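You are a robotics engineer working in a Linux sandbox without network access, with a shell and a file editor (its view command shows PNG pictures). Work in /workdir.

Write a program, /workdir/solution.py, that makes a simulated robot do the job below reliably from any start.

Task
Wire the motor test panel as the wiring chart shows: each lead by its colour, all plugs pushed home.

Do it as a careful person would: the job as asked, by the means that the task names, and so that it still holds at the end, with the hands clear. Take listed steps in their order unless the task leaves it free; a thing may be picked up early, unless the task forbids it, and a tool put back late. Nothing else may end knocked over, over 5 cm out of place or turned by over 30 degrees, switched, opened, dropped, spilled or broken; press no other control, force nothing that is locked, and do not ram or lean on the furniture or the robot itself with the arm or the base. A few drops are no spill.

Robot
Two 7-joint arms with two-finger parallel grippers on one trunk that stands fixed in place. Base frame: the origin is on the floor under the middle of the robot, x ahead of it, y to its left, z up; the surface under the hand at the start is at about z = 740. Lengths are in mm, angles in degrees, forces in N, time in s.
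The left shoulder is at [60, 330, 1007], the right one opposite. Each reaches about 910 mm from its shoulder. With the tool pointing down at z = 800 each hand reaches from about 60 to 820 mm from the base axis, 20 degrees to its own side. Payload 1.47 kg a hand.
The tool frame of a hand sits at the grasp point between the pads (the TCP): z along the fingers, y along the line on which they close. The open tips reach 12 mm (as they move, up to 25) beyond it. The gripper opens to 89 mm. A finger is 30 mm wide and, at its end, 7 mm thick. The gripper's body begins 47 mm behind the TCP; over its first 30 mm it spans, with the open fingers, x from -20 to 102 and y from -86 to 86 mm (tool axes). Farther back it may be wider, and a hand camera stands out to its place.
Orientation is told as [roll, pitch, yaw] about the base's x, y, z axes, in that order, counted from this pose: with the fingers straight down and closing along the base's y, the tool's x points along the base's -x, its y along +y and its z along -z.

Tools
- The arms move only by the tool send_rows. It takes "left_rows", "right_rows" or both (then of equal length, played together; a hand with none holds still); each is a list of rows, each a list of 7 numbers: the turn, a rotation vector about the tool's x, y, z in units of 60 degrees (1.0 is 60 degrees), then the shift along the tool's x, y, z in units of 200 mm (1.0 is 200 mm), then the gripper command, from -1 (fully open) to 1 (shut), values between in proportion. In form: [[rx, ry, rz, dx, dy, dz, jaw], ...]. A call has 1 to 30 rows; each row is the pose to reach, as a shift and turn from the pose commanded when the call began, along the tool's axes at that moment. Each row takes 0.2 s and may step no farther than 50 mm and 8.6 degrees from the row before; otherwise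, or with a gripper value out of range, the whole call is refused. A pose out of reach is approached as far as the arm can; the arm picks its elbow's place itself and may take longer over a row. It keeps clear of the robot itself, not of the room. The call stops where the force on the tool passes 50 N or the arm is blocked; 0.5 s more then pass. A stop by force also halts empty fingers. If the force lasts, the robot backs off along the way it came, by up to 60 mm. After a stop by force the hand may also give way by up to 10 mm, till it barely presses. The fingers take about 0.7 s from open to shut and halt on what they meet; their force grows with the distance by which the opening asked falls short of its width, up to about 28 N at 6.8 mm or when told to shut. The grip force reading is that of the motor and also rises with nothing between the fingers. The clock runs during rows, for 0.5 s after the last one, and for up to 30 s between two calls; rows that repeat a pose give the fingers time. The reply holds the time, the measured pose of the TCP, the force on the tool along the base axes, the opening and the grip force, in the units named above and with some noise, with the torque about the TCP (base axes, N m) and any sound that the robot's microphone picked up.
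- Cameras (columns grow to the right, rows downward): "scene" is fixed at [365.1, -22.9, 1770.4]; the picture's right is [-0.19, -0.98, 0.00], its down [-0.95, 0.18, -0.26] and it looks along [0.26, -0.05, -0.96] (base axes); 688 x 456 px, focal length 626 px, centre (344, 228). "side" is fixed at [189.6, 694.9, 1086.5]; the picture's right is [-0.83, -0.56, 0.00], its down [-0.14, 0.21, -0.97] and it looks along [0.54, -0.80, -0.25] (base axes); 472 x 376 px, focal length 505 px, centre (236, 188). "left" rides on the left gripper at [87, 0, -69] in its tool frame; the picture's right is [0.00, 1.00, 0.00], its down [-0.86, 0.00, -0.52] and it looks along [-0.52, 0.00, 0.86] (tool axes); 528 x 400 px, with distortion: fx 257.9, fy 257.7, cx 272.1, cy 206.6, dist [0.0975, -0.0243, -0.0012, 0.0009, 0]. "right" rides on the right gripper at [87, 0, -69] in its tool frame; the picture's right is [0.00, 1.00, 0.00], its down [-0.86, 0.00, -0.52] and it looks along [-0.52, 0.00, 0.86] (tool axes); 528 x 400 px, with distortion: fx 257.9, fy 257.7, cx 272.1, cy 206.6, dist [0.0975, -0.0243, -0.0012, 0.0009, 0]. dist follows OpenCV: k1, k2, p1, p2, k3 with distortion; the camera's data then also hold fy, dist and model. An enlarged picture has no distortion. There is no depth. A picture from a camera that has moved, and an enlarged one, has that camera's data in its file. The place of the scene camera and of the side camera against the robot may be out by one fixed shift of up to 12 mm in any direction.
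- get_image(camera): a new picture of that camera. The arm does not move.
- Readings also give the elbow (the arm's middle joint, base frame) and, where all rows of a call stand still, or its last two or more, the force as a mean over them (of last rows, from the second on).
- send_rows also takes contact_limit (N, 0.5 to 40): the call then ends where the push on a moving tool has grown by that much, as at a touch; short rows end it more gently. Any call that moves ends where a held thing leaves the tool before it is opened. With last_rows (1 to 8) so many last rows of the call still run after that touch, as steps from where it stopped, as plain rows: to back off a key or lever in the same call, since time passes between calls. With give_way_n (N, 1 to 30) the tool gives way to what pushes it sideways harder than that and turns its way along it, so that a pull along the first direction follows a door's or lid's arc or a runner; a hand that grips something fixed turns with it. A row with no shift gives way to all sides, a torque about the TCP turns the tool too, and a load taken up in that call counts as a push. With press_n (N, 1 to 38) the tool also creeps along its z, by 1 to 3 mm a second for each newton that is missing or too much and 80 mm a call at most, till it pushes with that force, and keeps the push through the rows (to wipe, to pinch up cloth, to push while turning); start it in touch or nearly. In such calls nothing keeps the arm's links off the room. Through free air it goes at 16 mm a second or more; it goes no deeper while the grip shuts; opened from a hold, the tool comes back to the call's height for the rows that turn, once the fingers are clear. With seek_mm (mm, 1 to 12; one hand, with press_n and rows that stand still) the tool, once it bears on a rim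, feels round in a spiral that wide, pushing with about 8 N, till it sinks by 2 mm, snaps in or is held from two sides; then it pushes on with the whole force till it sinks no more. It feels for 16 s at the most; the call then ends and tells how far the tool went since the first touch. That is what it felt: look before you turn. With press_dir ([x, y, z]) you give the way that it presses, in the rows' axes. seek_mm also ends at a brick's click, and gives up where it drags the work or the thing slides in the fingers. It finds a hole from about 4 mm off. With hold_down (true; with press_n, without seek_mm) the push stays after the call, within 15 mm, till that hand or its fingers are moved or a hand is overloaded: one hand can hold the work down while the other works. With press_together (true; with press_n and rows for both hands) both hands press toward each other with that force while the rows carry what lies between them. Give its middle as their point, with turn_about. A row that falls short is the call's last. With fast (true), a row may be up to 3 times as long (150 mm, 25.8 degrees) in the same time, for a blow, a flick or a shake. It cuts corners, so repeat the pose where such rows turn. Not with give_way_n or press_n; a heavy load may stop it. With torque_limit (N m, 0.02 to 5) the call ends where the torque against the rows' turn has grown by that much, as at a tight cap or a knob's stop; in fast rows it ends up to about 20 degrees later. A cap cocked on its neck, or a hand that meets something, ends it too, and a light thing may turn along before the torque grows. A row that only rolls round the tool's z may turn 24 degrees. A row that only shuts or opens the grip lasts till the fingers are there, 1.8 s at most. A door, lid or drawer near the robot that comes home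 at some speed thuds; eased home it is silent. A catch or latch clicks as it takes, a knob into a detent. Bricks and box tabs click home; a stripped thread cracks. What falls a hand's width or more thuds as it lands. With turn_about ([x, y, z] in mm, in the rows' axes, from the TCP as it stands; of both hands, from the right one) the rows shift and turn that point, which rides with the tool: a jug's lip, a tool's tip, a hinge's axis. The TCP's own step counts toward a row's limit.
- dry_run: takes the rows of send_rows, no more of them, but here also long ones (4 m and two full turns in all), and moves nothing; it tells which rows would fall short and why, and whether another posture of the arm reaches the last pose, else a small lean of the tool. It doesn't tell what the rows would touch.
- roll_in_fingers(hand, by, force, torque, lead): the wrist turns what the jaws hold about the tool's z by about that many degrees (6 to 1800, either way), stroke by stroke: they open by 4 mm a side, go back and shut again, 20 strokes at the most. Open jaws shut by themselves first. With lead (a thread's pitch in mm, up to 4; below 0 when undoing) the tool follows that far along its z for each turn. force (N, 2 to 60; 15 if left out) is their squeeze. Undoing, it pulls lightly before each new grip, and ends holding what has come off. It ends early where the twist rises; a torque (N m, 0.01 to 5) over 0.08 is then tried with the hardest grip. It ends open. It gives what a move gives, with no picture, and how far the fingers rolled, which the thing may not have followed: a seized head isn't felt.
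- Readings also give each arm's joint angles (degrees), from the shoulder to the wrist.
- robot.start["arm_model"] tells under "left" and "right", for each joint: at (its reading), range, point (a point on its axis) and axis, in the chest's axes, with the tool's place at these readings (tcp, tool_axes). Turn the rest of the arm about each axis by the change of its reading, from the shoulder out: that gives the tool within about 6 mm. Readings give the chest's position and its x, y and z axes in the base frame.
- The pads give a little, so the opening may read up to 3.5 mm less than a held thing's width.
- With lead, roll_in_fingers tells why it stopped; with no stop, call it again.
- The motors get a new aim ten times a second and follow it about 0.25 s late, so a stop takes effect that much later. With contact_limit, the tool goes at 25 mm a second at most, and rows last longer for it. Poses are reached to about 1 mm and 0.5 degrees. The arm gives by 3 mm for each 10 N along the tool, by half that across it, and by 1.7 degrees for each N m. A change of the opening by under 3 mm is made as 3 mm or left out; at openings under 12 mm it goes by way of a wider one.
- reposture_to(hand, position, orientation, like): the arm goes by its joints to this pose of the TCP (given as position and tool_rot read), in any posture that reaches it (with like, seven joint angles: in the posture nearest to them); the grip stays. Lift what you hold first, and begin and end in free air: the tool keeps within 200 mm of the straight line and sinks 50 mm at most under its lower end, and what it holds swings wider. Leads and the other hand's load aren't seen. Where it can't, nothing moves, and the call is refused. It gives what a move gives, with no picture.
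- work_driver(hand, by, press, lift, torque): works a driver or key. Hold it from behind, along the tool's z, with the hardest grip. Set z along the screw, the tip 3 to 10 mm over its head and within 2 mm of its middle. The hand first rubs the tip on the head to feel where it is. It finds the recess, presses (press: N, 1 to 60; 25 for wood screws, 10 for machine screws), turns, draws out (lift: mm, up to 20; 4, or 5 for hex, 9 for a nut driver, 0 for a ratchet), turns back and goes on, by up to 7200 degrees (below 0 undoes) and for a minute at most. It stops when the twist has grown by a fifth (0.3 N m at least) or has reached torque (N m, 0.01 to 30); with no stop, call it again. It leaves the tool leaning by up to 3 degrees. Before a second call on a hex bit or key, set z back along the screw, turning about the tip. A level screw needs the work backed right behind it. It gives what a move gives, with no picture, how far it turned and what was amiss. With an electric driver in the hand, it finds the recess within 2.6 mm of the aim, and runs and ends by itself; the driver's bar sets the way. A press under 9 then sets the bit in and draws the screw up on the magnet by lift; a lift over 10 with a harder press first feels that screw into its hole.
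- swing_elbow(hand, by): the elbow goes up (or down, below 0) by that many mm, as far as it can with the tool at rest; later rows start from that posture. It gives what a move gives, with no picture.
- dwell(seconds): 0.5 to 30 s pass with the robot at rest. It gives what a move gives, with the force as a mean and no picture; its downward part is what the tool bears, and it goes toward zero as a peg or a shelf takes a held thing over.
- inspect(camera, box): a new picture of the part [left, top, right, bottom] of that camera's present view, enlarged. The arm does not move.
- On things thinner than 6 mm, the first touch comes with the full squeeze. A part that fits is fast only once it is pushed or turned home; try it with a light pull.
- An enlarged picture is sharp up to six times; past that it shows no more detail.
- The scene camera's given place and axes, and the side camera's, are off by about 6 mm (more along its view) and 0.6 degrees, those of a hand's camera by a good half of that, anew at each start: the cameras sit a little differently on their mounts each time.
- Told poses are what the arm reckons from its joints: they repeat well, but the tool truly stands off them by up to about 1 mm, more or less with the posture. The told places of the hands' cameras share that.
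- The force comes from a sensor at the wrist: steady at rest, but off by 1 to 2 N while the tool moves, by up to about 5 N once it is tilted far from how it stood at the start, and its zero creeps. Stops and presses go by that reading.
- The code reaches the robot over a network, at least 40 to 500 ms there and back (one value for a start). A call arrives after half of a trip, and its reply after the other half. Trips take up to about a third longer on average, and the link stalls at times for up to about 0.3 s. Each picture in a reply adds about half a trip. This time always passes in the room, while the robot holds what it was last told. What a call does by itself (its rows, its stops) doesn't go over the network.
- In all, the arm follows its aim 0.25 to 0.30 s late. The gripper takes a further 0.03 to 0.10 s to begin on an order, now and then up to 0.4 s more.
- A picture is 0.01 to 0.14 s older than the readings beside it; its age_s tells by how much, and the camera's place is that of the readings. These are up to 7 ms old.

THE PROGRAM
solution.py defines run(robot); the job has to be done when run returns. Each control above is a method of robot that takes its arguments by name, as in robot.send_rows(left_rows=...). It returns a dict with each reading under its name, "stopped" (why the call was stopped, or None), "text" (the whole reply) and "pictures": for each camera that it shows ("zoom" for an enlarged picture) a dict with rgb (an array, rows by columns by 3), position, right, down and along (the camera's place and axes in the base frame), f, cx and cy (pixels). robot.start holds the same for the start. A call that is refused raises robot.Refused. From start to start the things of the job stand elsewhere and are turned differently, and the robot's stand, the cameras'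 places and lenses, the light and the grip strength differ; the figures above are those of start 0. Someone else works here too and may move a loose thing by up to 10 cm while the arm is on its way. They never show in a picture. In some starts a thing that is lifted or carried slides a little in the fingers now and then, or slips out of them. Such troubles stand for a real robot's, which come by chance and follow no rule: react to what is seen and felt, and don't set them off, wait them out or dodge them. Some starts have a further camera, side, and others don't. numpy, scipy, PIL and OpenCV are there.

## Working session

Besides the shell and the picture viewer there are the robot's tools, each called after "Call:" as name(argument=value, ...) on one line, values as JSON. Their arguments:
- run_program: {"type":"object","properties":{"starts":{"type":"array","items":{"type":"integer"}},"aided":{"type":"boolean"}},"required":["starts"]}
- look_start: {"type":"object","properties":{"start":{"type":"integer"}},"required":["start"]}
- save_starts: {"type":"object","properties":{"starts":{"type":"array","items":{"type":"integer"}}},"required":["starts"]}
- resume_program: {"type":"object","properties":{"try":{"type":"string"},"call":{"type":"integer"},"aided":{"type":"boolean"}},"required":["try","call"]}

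Start 0 reads:
time: 0.0
left_position: [438.4, 150.4, 1036.3]
left_tool_rot: [-0.1, -0.2, 0.1]
left_ft_force: [0.0, 0.0, 0.0]
left_ft_torque: [0.0, 0.0, 0.0]
left_finger_gap: 88.8
left_finger_force: 0.0
left_joint angles: [40.0, -12.1, -13.2, 118.0, -2.8, 73.6, -152.1]
left_elbow: [58.9, 347.1, 1303.8]
right_position: [431.6, -313.9, 1059.0]
right_tool_rot: [0.1, 0.1, 0.2]
right_ft_force: [0.0, 0.0, 0.0]
right_ft_torque: [0.0, 0.0, 0.0]
right_finger_gap: 88.8
right_finger_force: 0.0
right_joint angles: [-63.8, -37.0, 49.0, 121.0, 27.1, 85.9, 156.5]
right_elbow: [29.9, -179.1, 1261.9]
chest position: [0.1, -0.1, 1007.2]
chest axes: [[1.0, 0.0004, 0.0], [-0.0004, 1.0, 0.0], [0.0, 0.0, 1.0]]
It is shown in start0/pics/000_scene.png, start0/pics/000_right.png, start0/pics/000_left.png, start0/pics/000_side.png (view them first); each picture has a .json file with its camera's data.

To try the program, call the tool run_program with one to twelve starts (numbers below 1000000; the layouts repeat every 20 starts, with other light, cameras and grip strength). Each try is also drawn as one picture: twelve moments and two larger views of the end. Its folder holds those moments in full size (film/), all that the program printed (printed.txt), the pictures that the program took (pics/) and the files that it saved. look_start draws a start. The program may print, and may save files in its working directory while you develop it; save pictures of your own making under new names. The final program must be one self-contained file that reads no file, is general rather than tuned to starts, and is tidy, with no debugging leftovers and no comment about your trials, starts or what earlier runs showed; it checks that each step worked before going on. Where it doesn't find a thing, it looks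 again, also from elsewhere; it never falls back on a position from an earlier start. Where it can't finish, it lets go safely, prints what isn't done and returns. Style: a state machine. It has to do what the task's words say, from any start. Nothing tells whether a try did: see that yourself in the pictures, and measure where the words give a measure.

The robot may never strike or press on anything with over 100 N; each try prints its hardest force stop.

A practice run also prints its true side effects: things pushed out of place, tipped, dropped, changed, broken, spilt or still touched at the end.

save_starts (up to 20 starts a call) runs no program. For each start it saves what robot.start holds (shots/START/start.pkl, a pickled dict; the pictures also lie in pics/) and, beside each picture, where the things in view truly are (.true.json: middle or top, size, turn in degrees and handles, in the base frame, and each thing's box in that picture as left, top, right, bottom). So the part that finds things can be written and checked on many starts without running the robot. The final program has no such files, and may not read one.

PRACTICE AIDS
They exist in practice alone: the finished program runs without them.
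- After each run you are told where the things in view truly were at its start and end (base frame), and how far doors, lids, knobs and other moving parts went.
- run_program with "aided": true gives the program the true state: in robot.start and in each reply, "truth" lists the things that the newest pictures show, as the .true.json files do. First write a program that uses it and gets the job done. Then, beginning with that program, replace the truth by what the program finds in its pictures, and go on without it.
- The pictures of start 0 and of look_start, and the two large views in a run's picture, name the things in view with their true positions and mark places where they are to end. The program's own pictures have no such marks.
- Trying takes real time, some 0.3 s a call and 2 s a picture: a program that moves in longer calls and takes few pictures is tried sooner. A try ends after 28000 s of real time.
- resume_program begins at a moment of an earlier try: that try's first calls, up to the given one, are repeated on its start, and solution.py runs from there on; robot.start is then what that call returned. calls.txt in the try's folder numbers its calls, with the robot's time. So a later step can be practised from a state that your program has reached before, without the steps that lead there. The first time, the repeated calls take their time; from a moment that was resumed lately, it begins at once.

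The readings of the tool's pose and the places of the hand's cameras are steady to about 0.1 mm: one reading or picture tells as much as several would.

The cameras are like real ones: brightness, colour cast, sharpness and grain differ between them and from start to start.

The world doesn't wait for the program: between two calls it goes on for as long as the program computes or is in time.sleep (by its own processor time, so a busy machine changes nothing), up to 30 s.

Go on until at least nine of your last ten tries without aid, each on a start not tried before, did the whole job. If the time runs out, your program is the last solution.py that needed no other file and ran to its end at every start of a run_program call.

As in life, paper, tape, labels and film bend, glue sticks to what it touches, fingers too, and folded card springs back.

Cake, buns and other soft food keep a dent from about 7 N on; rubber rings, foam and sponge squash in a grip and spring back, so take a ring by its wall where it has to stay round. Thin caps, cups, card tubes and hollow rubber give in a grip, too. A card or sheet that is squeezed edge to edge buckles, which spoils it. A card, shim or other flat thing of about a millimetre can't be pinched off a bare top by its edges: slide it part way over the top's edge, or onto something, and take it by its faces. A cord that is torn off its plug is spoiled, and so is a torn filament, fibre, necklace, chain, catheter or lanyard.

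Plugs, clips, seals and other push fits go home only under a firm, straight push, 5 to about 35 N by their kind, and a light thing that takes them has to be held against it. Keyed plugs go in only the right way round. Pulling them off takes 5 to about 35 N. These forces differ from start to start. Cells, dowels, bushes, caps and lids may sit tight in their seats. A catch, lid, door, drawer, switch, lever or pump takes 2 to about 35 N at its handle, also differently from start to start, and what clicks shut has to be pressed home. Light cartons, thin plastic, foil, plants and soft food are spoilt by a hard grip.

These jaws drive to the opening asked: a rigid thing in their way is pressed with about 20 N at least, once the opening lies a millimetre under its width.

```bash
cd /workdir; ls -laR . | head -50; cat start0/pics/*.json; nproc; free -g; python3 -c "import cv2,scipy,numpy;print(cv2.__version__,scipy.__version__,numpy.__version__)"
```

```text
.:
total 16
drwxr-xr-x  4 agent agent 4096 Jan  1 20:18 .
drwxr-xr-x 22 root  root  4096 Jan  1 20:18 ..
drwxr-xr-x  2 agent agent 4096 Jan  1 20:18 pics
drwxr-xr-x  3 agent agent 4096 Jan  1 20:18 start0

./pics:
total 8
drwxr-xr-x 2 agent agent 4096 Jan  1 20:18 .
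drwxr-xr-x 4 agent agent 4096 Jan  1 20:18 ..

./start0:
total 12
drwxr-xr-x 3 agent agent 4096 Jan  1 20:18 .
drwxr-xr-x 4 agent agent 4096 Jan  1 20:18 ..
drwxr-xr-x 2 agent agent 4096 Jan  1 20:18 pics

./start0/pics:
total 1308
drwxr-xr-x 2 agent agent   4096 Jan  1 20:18 .
drwxr-xr-x 3 agent agent   4096 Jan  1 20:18 ..
-rw-r--r-- 1 agent agent    273 Jan  1  1970 000_left.json
-rw-r--r-- 1 agent agent 295794 Jan  1  1970 000_left.png
-rw-r--r-- 1 agent agent    273 Jan  1  1970 000_right.json
-rw-r--r-- 1 agent agent 290572 Jan  1  1970 000_right.png
-rw-r--r-- 1 agent agent    195 Jan  1  1970 000_scene.json
-rw-r--r-- 1 agent agent 417326 Jan  1  1970 000_scene.png
-rw-r--r-- 1 agent agent    195 Jan  1  1970 000_side.json
-rw-r--r-- 1 agent agent 306167 Jan  1  1970 000_side.png
{"position": [351.3, 152.5, 1105.7], "right": [-0.001, 1.0, -0.0014], "down": [0.8545, 0.0015, 0.5194], "along": [0.5194, -0.0006, -0.8545], "f": 257.9, "cx": 272.1, "cy": 206.6, "fy": 257.7, "dist": [0.0975, -0.0243, -0.0012, 0.0009, 0], "model": "radial", "age_s": 0.113}{"position": [346.0, -314.0, 1127.9], "right": [-0.0027, 1.0, 0.0016], "down": [0.8564, 0.0015, 0.5162], "along": [0.5162, 0.0027, -0.8564], "f": 257.9, "cx": 272.1, "cy": 206.6, "fy": 257.7, "dist": [0.0975, -0.0243, -0.0012, 0.0009, 0], "model": "radial", "age_s": 0.104}{"position": [365.1, -22.9, 1770.4], "right": [-0.1855, -0.9826, 0.0], "down": [-0.9482, 0.179, -0.2626], "along": [0.258, -0.0487, -0.9649], "f": 626.4, "cx": 344.0, "cy": 228.0, "age_s": 0.108}{"position": [189.6, 694.9, 1086.5], "right": [-0.828, -0.5608, 0.0], "down": [-0.1424, 0.2103, -0.9672], "along": [0.5424, -0.8008, -0.254], "f": 504.6, "cx": 236.0, "cy": 188.0, "age_s": 0.099}2
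               total        used        free      shared  buff/cache   available
Mem:               3           0           3           0           0           3
Swap:              0           0           0
4.12.0 1.16.1 2.3.5
```

View /workdir/start0/pics/000_scene.png

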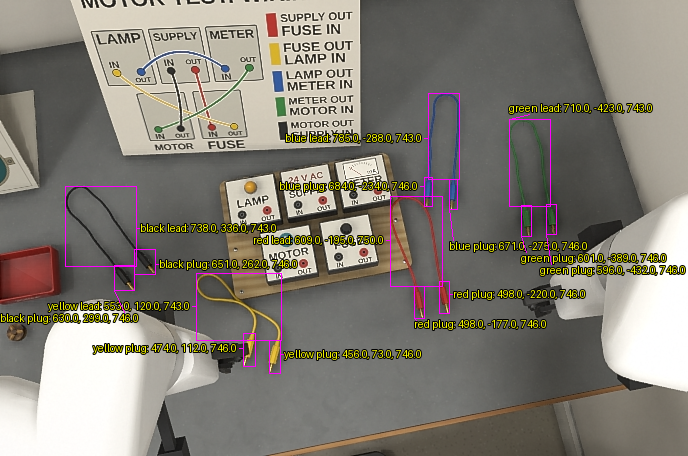

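View /workdir/start0/pics/000_right.png

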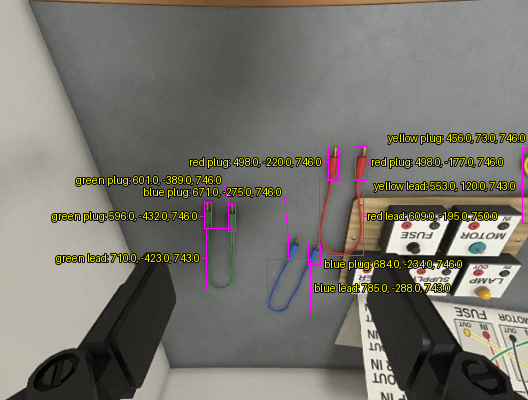

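View /workdir/start0/pics/000_left.png

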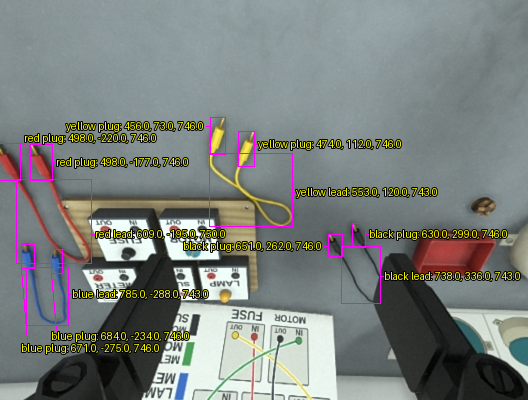

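View /workdir/start0/pics/000_side.png

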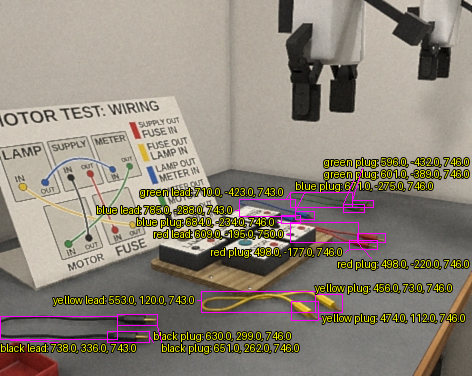

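Call:
save_starts(starts=[0,1,2,3,4,5,6,7,8,9,10,11,12,13,14,15,16,17,18,19])

```text
shots/0: start.pkl, pics/000_scene.true.json, pics/000_right.true.json, pics/000_left.true.json, pics/000_side.true.json
shots/1: start.pkl, pics/000_scene.true.json, pics/000_right.true.json, pics/000_left.true.json, pics/000_side.true.json
shots/2: start.pkl, pics/000_scene.true.json, pics/000_right.true.json, pics/000_left.true.json, pics/000_side.true.json
shots/3: start.pkl, pics/000_scene.true.json, pics/000_right.true.json, pics/000_left.true.json, pics/000_side.true.json
shots/4: start.pkl, pics/000_scene.true.json, pics/000_right.true.json, pics/000_left.true.json, pics/000_side.true.json
shots/5: start.pkl, pics/000_scene.true.json, pics/000_right.true.json, pics/000_left.true.json, pics/000_side.true.json
shots/6: start.pkl, pics/000_scene.true.json, pics/000_right.true.json, pics/000_left.true.json, pics/000_side.true.json
shots/7: start.pkl, pics/000_scene.true.json, pics/000_right.true.json, pics/000_left.true.json, pics/000_side.true.json
shots/8: start.pkl, pics/000_scene.true.json, pics/000_right.true.json, pics/000_left.true.json, pics/000_side.true.json
shots/9: start.pkl, pics/000_scene.true.json, pics/000_right.true.json, pics/000_left.true.json, pics/000_side.true.json
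shots/10: start.pkl, pics/000_scene.true.json, pics/000_right.true.json, pics/000_left.true.json, pics/000_side.true.json
shots/11: start.pkl, pics/000_scene.true.json, pics/000_right.true.json, pics/000_left.true.json, pics/000_side.true.json
shots/12: start.pkl, pics/000_scene.true.json, pics/000_right.true.json, pics/000_left.true.json, pics/000_side.true.json
shots/13: start.pkl, pics/000_scene.true.json, pics/000_right.true.json, pics/000_left.true.json, pics/000_side.true.json
shots/14: start.pkl, pics/000_scene.true.json, pics/000_right.true.json, pics/000_left.true.json, pics/000_side.true.json
shots/15: start.pkl, pics/000_scene.true.json, pics/000_right.true.json, pics/000_left.true.json, pics/000_side.true.json
shots/16: start.pkl, pics/000_scene.true.json, pics/000_right.true.json, pics/000_left.true.json, pics/000_side.true.json
shots/17: start.pkl, pics/000_scene.true.json, pics/000_right.true.json, pics/000_left.true.json, pics/000_side.true.json
shots/18: start.pkl, pics/000_scene.true.json, pics/000_right.true.json, pics/000_left.true.json, pics/000_side.true.json
shots/19: start.pkl, pics/000_scene.true.json, pics/000_right.true.json, pics/000_left.true.json, pics/000_side.true.json
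```

```bash
cd /workdir; ls -la shots/0 shots/0/pics; cat shots/0/pics/000_scene.true.json; python3 -c "
import pickle
s=pickle.load(open('shots/0/start.pkl','rb'))
for k,v in s.items():
    if k=='pictures':
        for c,p in v.items(): print(c,{a:(b if a!='rgb' else b.shape) for a,b in p.items()})
    else: print(k,repr(v))
"
```

```text
shots/0:
total 2696
drwxr-xr-x  3 agent agent    4096 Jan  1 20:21 .
drwxr-xr-x 22 agent agent    4096 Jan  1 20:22 ..
drwxr-xr-x  2 agent agent    4096 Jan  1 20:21 pics
-rw-r--r--  1 agent agent 2746027 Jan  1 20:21 start.pkl

shots/0/pics:
total 1304
drwxr-xr-x 2 agent agent   4096 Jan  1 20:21 .
drwxr-xr-x 3 agent agent   4096 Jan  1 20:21 ..
-rw-r--r-- 1 agent agent    273 Jan  1  1970 000_left.json
-rw-r--r-- 1 agent agent 291188 Jan  1  1970 000_left.png
-rw-r--r-- 1 agent agent   2679 Jan  1  1970 000_left.true.json
-rw-r--r-- 1 agent agent    273 Jan  1  1970 000_right.json
-rw-r--r-- 1 agent agent 286719 Jan  1  1970 000_right.png
-rw-r--r-- 1 agent agent   2662 Jan  1  1970 000_right.true.json
-rw-r--r-- 1 agent agent    195 Jan  1  1970 000_scene.json
-rw-r--r-- 1 agent agent 408747 Jan  1  1970 000_scene.png
-rw-r--r-- 1 agent agent   2776 Jan  1  1970 000_scene.true.json
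-rw-r--r-- 1 agent agent    195 Jan  1  1970 000_side.json
-rw-r--r-- 1 agent agent 299545 Jan  1  1970 000_side.png
-rw-r--r-- 1 agent agent   2776 Jan  1  1970 000_side.true.json
{"time_s": 0.0, "things": [{"name": "red lead", "centre": [609.0, -195.0, 750.0], "corners": [[524.0, -177.0, 746.0], [524.0, -220.0, 746.0], [671.0, -214.0, 745.0], [669.0, -169.0, 757.0]], "top_z": 761.0, "box": [390, 196, 442, 286]}, {"name": "red plug", "centre": [498.0, -177.0, 746.0], "size": [12.0, 12.0, 54.0], "yaw": -90.0, "tilt": 90, "foot_top_z": [738.0, 754.0], "box": [414, 286, 424, 318]}, {"name": "red plug", "centre": [498.0, -220.0, 746.0], "size": [12.0, 12.0, 54.0], "yaw": -90.0, "tilt": 90, "foot_top_z": [738.0, 754.0], "box": [439, 281, 449, 313]}, {"name": "yellow lead", "centre": [553.0, 120.0, 743.0], "corners": [[480.0, 62.0, 746.0], [492.0, 58.0, 746.0], [611.0, 165.0, 742.0], [596.0, 181.0, 742.0]], "top_z": 746.0, "box": [196, 273, 281, 340]}, {"name": "yellow plug", "centre": [474.0, 112.0, 746.0], "size": [12.0, 12.0, 54.0], "yaw": -114.0, "tilt": 90, "foot_top_z": [738.0, 754.0], "box": [243, 333, 255, 366]}, {"name": "yellow plug", "centre": [456.0, 73.0, 746.0], "size": [12.0, 12.0, 54.0], "yaw": -114.0, "tilt": 90, "foot_top_z": [738.0, 754.0], "box": [269, 340, 280, 373]}, {"name": "blue lead", "centre": [785.0, -288.0, 743.0], "corners": [[696.0, -283.0, 746.0], [852.0, -323.0, 742.0], [861.0, -297.0, 742.0], [709.0, -242.0, 746.0]], "top_z": 746.0, "box": [428, 93, 459, 179]}, {"name": "blue plug", "centre": [684.0, -234.0, 746.0], "size": [12.0, 12.0, 54.0], "yaw": -107.0, "tilt": 90, "foot_top_z": [738.0, 754.0], "box": [424, 177, 432, 206]}, {"name": "blue plug", "centre": [671.0, -275.0, 746.0], "size": [12.0, 12.0, 54.0], "yaw": -107.0, "tilt": 90, "foot_top_z":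 [738.0, 754.0], "box": [449, 179, 457, 209]}, {"name": "green lead", "centre": [710.0, -423.0, 743.0], "corners": [[622.0, -435.0, 746.0], [778.0, -446.0, 742.0], [779.0, -412.0, 742.0], [627.0, -392.0, 746.0]], "top_z": 746.0, "box": [509, 119, 550, 206]}, {"name": "green plug", "centre": [601.0, -389.0, 746.0], "size": [12.0, 12.0, 54.0], "yaw": -96.0, "tilt": 90, "foot_top_z": [738.0, 754.0], "box": [521, 205, 531, 236]}, {"name": "green plug", "centre": [596.0, -432.0, 746.0], "size": [12.0, 12.0, 54.0], "yaw": -96.0, "tilt": 90, "foot_top_z": [738.0, 754.0], "box": [546, 204, 556, 234]}, {"name": "black lead", "centre": [738.0, 336.0, 743.0], "corners": [[652.0, 312.0, 746.0], [674.0, 275.0, 746.0], [806.0, 358.0, 742.0], [787.0, 386.0, 742.0]], "top_z": 746.0, "box": [65, 186, 136, 266]}, {"name": "black plug", "centre": [630.0, 299.0, 746.0], "size": [12.0, 12.0, 54.0], "yaw": -60.0, "tilt": 90, "foot_top_z": [738.0, 754.0], "box": [114, 265, 134, 290]}, {"name": "black plug", "centre": [651.0, 262.0, 746.0], "size": [12.0, 12.0, 54.0], "yaw": -60.0, "tilt": 90, "foot_top_z": [738.0, 754.0], "box": [134, 249, 155, 274]}]}stopped None
text 'time: 0.0\nleft_position: [438.4, 150.4, 1036.3]\nleft_tool_rot: [-0.1, -0.2, 0.1]\nleft_ft_force: [0.0, 0.0, 0.0]\nleft_ft_torque: [0.0, 0.0, 0.0]\nleft_finger_gap: 88.8\nleft_finger_force: 0.0\nleft_joint angles: [40.0, -12.1, -13.2, 118.0, -2.8, 73.6, -152.1]\nleft_elbow: [58.9, 347.1, 1303.8]\nright_position: [431.6, -313.9, 1059.0]\nright_tool_rot: [0.1, 0.1, 0.2]\nright_ft_force: [0.0, 0.0, 0.0]\nright_ft_torque: [0.0, 0.0, 0.0]\nright_finger_gap: 88.8\nright_finger_force: 0.0\nright_joint angles: [-63.8, -37.0, 49.0, 121.0, 27.1, 85.9, 156.5]\nright_elbow: [29.9, -179.1, 1261.9]\nchest position: [0.1, -0.1, 1007.2]\nchest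 axes: [[1.0, 0.0004, 0.0], [-0.0004, 1.0, 0.0], [0.0, 0.0, 1.0]]'
time 0.0
left_position [438.4, 150.4, 1036.3]
left_tool_rot [-0.1, -0.2, 0.1]
left_ft_force [0.0, 0.0, 0.0]
left_ft_torque [0.0, 0.0, 0.0]
left_finger_gap 88.8
left_finger_force 0.0
left_joint angles [40.0, -12.1, -13.2, 118.0, -2.8, 73.6, -152.1]
left_elbow [58.9, 347.1, 1303.8]
right_position [431.6, -313.9, 1059.0]
right_tool_rot [0.1, 0.1, 0.2]
right_ft_force [0.0, 0.0, 0.0]
right_ft_torque [0.0, 0.0, 0.0]
right_finger_gap 88.8
right_finger_force 0.0
right_joint angles [-63.8, -37.0, 49.0, 121.0, 27.1, 85.9, 156.5]
right_elbow [29.9, -179.1, 1261.9]
chest position [0.1, -0.1, 1007.2]
chest axes [[1.0, 0.0004, 0.0], [-0.0004, 1.0, 0.0], [0.0, 0.0, 1.0]]
scene {'position': array([ 365.1,  -22.9, 1770.4]), 'right': array([-0.1855, -0.9826,  0.    ]), 'down': array([-0.9482,  0.179 , -0.2626]), 'along': array([ 0.258 , -0.0487, -0.9649]), 'f': 626.4, 'cx': 344.0, 'cy': 228.0, 'age_s': 0.108, 'rgb': (456, 688, 3)}
right {'position': array([ 346. , -314. , 1127.9]), 'right': array([-0.0027,  1.    ,  0.0016]), 'down': array([0.8564, 0.0015, 0.5162]), 'along': array([ 0.5162,  0.0027, -0.8564]), 'f': 257.9, 'cx': 272.1, 'cy': 206.6, 'fy': 257.7, 'dist': array([ 0.0975, -0.0243, -0.0012,  0.0009,  0.    ]), 'model': 'radial', 'age_s': 0.104, 'rgb': (400, 528, 3)}
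left {'position': array([ 351.3,  152.5, 1105.7]), 'right': array([-0.001 ,  1.    , -0.0014]), 'down': array([0.8545, 0.0015, 0.5194]), 'along': array([ 5.194e-01, -6.000e-04, -8.545e-01]), 'f': 257.9, 'cx': 272.1, 'cy': 206.6, 'fy': 257.7, 'dist': array([ 0.0975, -0.0243, -0.0012,  0.0009,  0.    ]), 'model': 'radial', 'age_s': 0.113, 'rgb': (400, 528, 3)}
side {'position': array([ 189.6,  694.9, 1086.5]), 'right': array([-0.828 , -0.5608,  0.    ]), 'down': array([-0.1424,  0.2103, -0.9672]), 'along': array([ 0.5424, -0.8008, -0.254 ]), 'f': 504.6, 'cx': 236.0, 'cy': 188.0, 'age_s': 0.099, 'rgb': (376, 472, 3)}
arm_model {'left': {'at': [39.97, -12.1, -13.19, 118.02, -2.84, 73.61, -152.11], 'range': [[-175.0, 175.0], [-116.0, 118.0], [-175.0, 175.0], [-3.0, 181.0], [-175.0, 175.0], [-95.0, 178.0], [-175.0, 175.0]], 'point': [[60.0, 330.0, 0.0], [60.0, 330.0, 0.0], [12.9, 369.4, 286.5], [58.9, 346.5, 297.2], [370.6, 186.1, 275.9], [370.6, 186.1, 275.9], [438.0, 150.4, 179.1]], 'axis': [[0.0, 0.0, -1.0], [0.6424, 0.7664, 0.0], [0.1606, -0.1346, -0.9778], [0.4545, 0.8895, -0.0478], [-0.8489, 0.4488, 0.2792], [0.4673, 0.8841, -0.0003], [-0.0027, 0.0017, 1.0]], 'slides': [False, False, False, False, False, False, False], 'tcp': [438.4, 150.2, 29.3], 'tool_axes': [[-1.0, -0.0006, -0.0026], [-0.0006, 1.0, -0.0017], [0.0027, -0.0017, -1.0]]}, 'right': {'at': [-63.81, -37.0, 48.96, 120.97, 27.1, 85.95, 156.46], 'range': [[-175.0, 175.0], [-116.0, 118.0], [-175.0, 175.0], [-3.0, 181.0], [-175.0, 175.0], [-95.0, 178.0], [-175.0, 175.0]], 'point': [[60.0, -330.0, 0.0], [60.0, -330.0, 0.0], [-17.8, -171.8, 234.0], [29.9, -179.0, 254.8], [362.0, -284.2, 298.9], [362.0, -284.2, 298.9], [431.6, -314.3, 201.8]], 'axis': [[0.0, 0.0, 1.0], [0.8973, 0.4414, 0.0], [-0.2656, 0.54, 0.7987],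 [0.3233, 0.8303, -0.4539], [0.9155, -0.3959, -0.0722], [0.397, 0.9178, 0.0005], [-0.0012, 0.0011, -1.0]], 'slides': [False, False, False, False, False, False, False], 'tcp': [431.4, -314.1, 52.0], 'tool_axes': [[-1.0, -0.0027, 0.0012], [-0.0027, 1.0, 0.0011], [-0.0012, 0.0011, -1.0]]}}
```

```bash
cd /workdir; mkdir -p v; python3 -c "
import pickle,numpy as np,cv2
for g in range(5):
    ims=[]
    for i in range(4*g,4*g+4):
        s=pickle.load(open(f'shots/{i}/start.pkl','rb'))
        im=s['pictures']['scene']['rgb'].copy()
        print(i,im.shape,list(s['pictures']),s['pictures']['scene']['position'],s['pictures']['scene']['f'],s['left_position'],s['right_position'],s['chest position'])
        im=cv2.resize(im,(860,570),interpolation=cv2.INTER_CUBIC)
        cv2.putText(im,str(i),(10,30),0,1,(255,0,0),2)
        ims.append(im)
    cv2.imwrite(f'v/m{g}.png',np.vstack([np.hstack(ims[:2]),np.hstack(ims[2:])])[:,:,::-1])
"
```

```text
0 (456, 688, 3) ['scene', 'right', 'left', 'side'] [ 365.1  -22.9 1770.4] 626.4 [438.4, 150.4, 1036.3] [431.6, -313.9, 1059.0] [0.1, -0.1, 1007.2]
1 (456, 688, 3) ['scene', 'right', 'left', 'side'] [ 663.  -145.2 1749.7] 596.3 [450.0, 109.5, 1006.8] [363.3, -286.4, 1095.0] [0.1, -0.0, 1006.9]
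2 (456, 688, 3) ['scene', 'right', 'left', 'side'] [ 787.4  266.4 1751.2] 626.4 [368.7, 132.0, 1104.7] [438.2, -148.4, 1017.2] [-0.0, -0.1, 1006.9]
3 (456, 688, 3) ['scene', 'right', 'left', 'side'] [ 674.9   21.2 1775.1] 573.6 [366.5, 138.0, 1096.4] [355.2, -164.2, 1090.9] [0.3, -0.0, 1006.9]
4 (456, 688, 3) ['scene', 'right', 'left', 'side'] [ 340.8   55.4 1743.4] 611.7 [451.5, 101.0, 1049.3] [385.8, -255.7, 1055.6] [0.0, -0.0, 1006.9]
5 (456, 688, 3) ['scene', 'right', 'left', 'side'] [ 667.  -150.2 1752.1] 561.1 [443.0, 134.9, 1005.4] [405.0, -223.5, 1041.6] [-0.0, -0.0, 1007.1]
6 (456, 688, 3) ['scene', 'right', 'left', 'side'] [ 818.2  -80.3 1731. ] 626.4 [442.8, 129.8, 1060.3] [416.9, -200.5, 1018.0] [-0.0, -0.1, 1006.9]
7 (456, 688, 3) ['scene', 'right', 'left', 'side'] [ 691.5   15.6 1795.4] 601.4 [502.5, 277.3, 1026.3] [438.5, -146.9, 1060.2] [0.1, 0.1, 1006.9]
8 (456, 688, 3) ['scene', 'right', 'left', 'side'] [ 596.   -96.1 1748.7] 612.0 [367.6, 133.9, 1076.5] [423.8, -185.6, 1056.2] [0.2, 0.1, 1007.0]
9 (456, 688, 3) ['scene', 'right', 'left', 'side'] [ 485.7  -46.4 1750.5] 624.2 [456.7, 193.5, 1004.1] [414.5, -206.0, 1020.4] [0.0, 0.1, 1007.0]
10 (456, 688, 3) ['scene', 'right', 'left', 'side'] [ 620.9  -82.4 1768. ] 558.5 [428.5, 174.9, 1025.0] [431.3, -168.2, 1018.0] [-0.1, -0.0, 1007.1]
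11 (456, 688, 3) ['scene', 'right', 'left', 'side'] [ 845.3 -182.7 1712.2] 594.4 [437.2, 151.9, 1010.5] [425.6, -181.8, 1033.0] [-0.1, -0.0, 1006.9]
12 (456, 688, 3) ['scene', 'right', 'left', 'side'] [ 802.1  -41.6 1736.3] 604.2 [475.4, 114.9, 1039.5] [485.8, -318.8, 1024.3] [0.0, 0.0, 1007.0]
13 (456, 688, 3) ['scene', 'right', 'left', 'side'] [ 327.4  756.9 1170.1] 580.1 [423.1, 187.3, 1006.3] [423.8, -185.2, 1081.0] [-0.0, -0.2, 1007.1]
14 (456, 688, 3) ['scene', 'right', 'left', 'side'] [ 738.2 -146.5 1754.2] 593.8 [443.0, 134.4, 1048.0] [409.8, -214.2, 1068.1] [0.0, -0.1, 1006.8]
15 (456, 688, 3) ['scene', 'right', 'left', 'side'] [ 669.4  -64.4 1767.8] 602.8 [369.4, 130.2, 1109.7] [431.9, -166.7, 1032.8] [-0.1, -0.1, 1007.0]
16 (456, 688, 3) ['scene', 'right', 'left', 'side'] [ 418.3   52.8 1813.4] 626.4 [405.3, 223.2, 1095.0] [419.0, -196.1, 1036.5] [-0.1, 0.0, 1007.0]
17 (456, 688, 3) ['scene', 'right', 'left', 'side'] [ 328.1  -29.4 1732.5] 626.4 [403.8, 226.1, 1059.7] [363.9, -144.7, 1081.8] [0.0, 0.1, 1007.1]
18 (456, 688, 3) ['scene', 'right', 'left', 'side'] [ 450.8  122.1 1761.7] 558.9 [446.9, 208.8, 1056.8] [429.4, -173.0, 1000.5] [0.1, -0.0, 1007.1]
19 (456, 688, 3) ['scene', 'right', 'left', 'side'] [ 310.9 -203.4 1744.5] 626.4 [368.4, 133.4, 1082.3] [435.6, -156.7, 1027.4] [-0.2, 0.0, 1007.0]
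```

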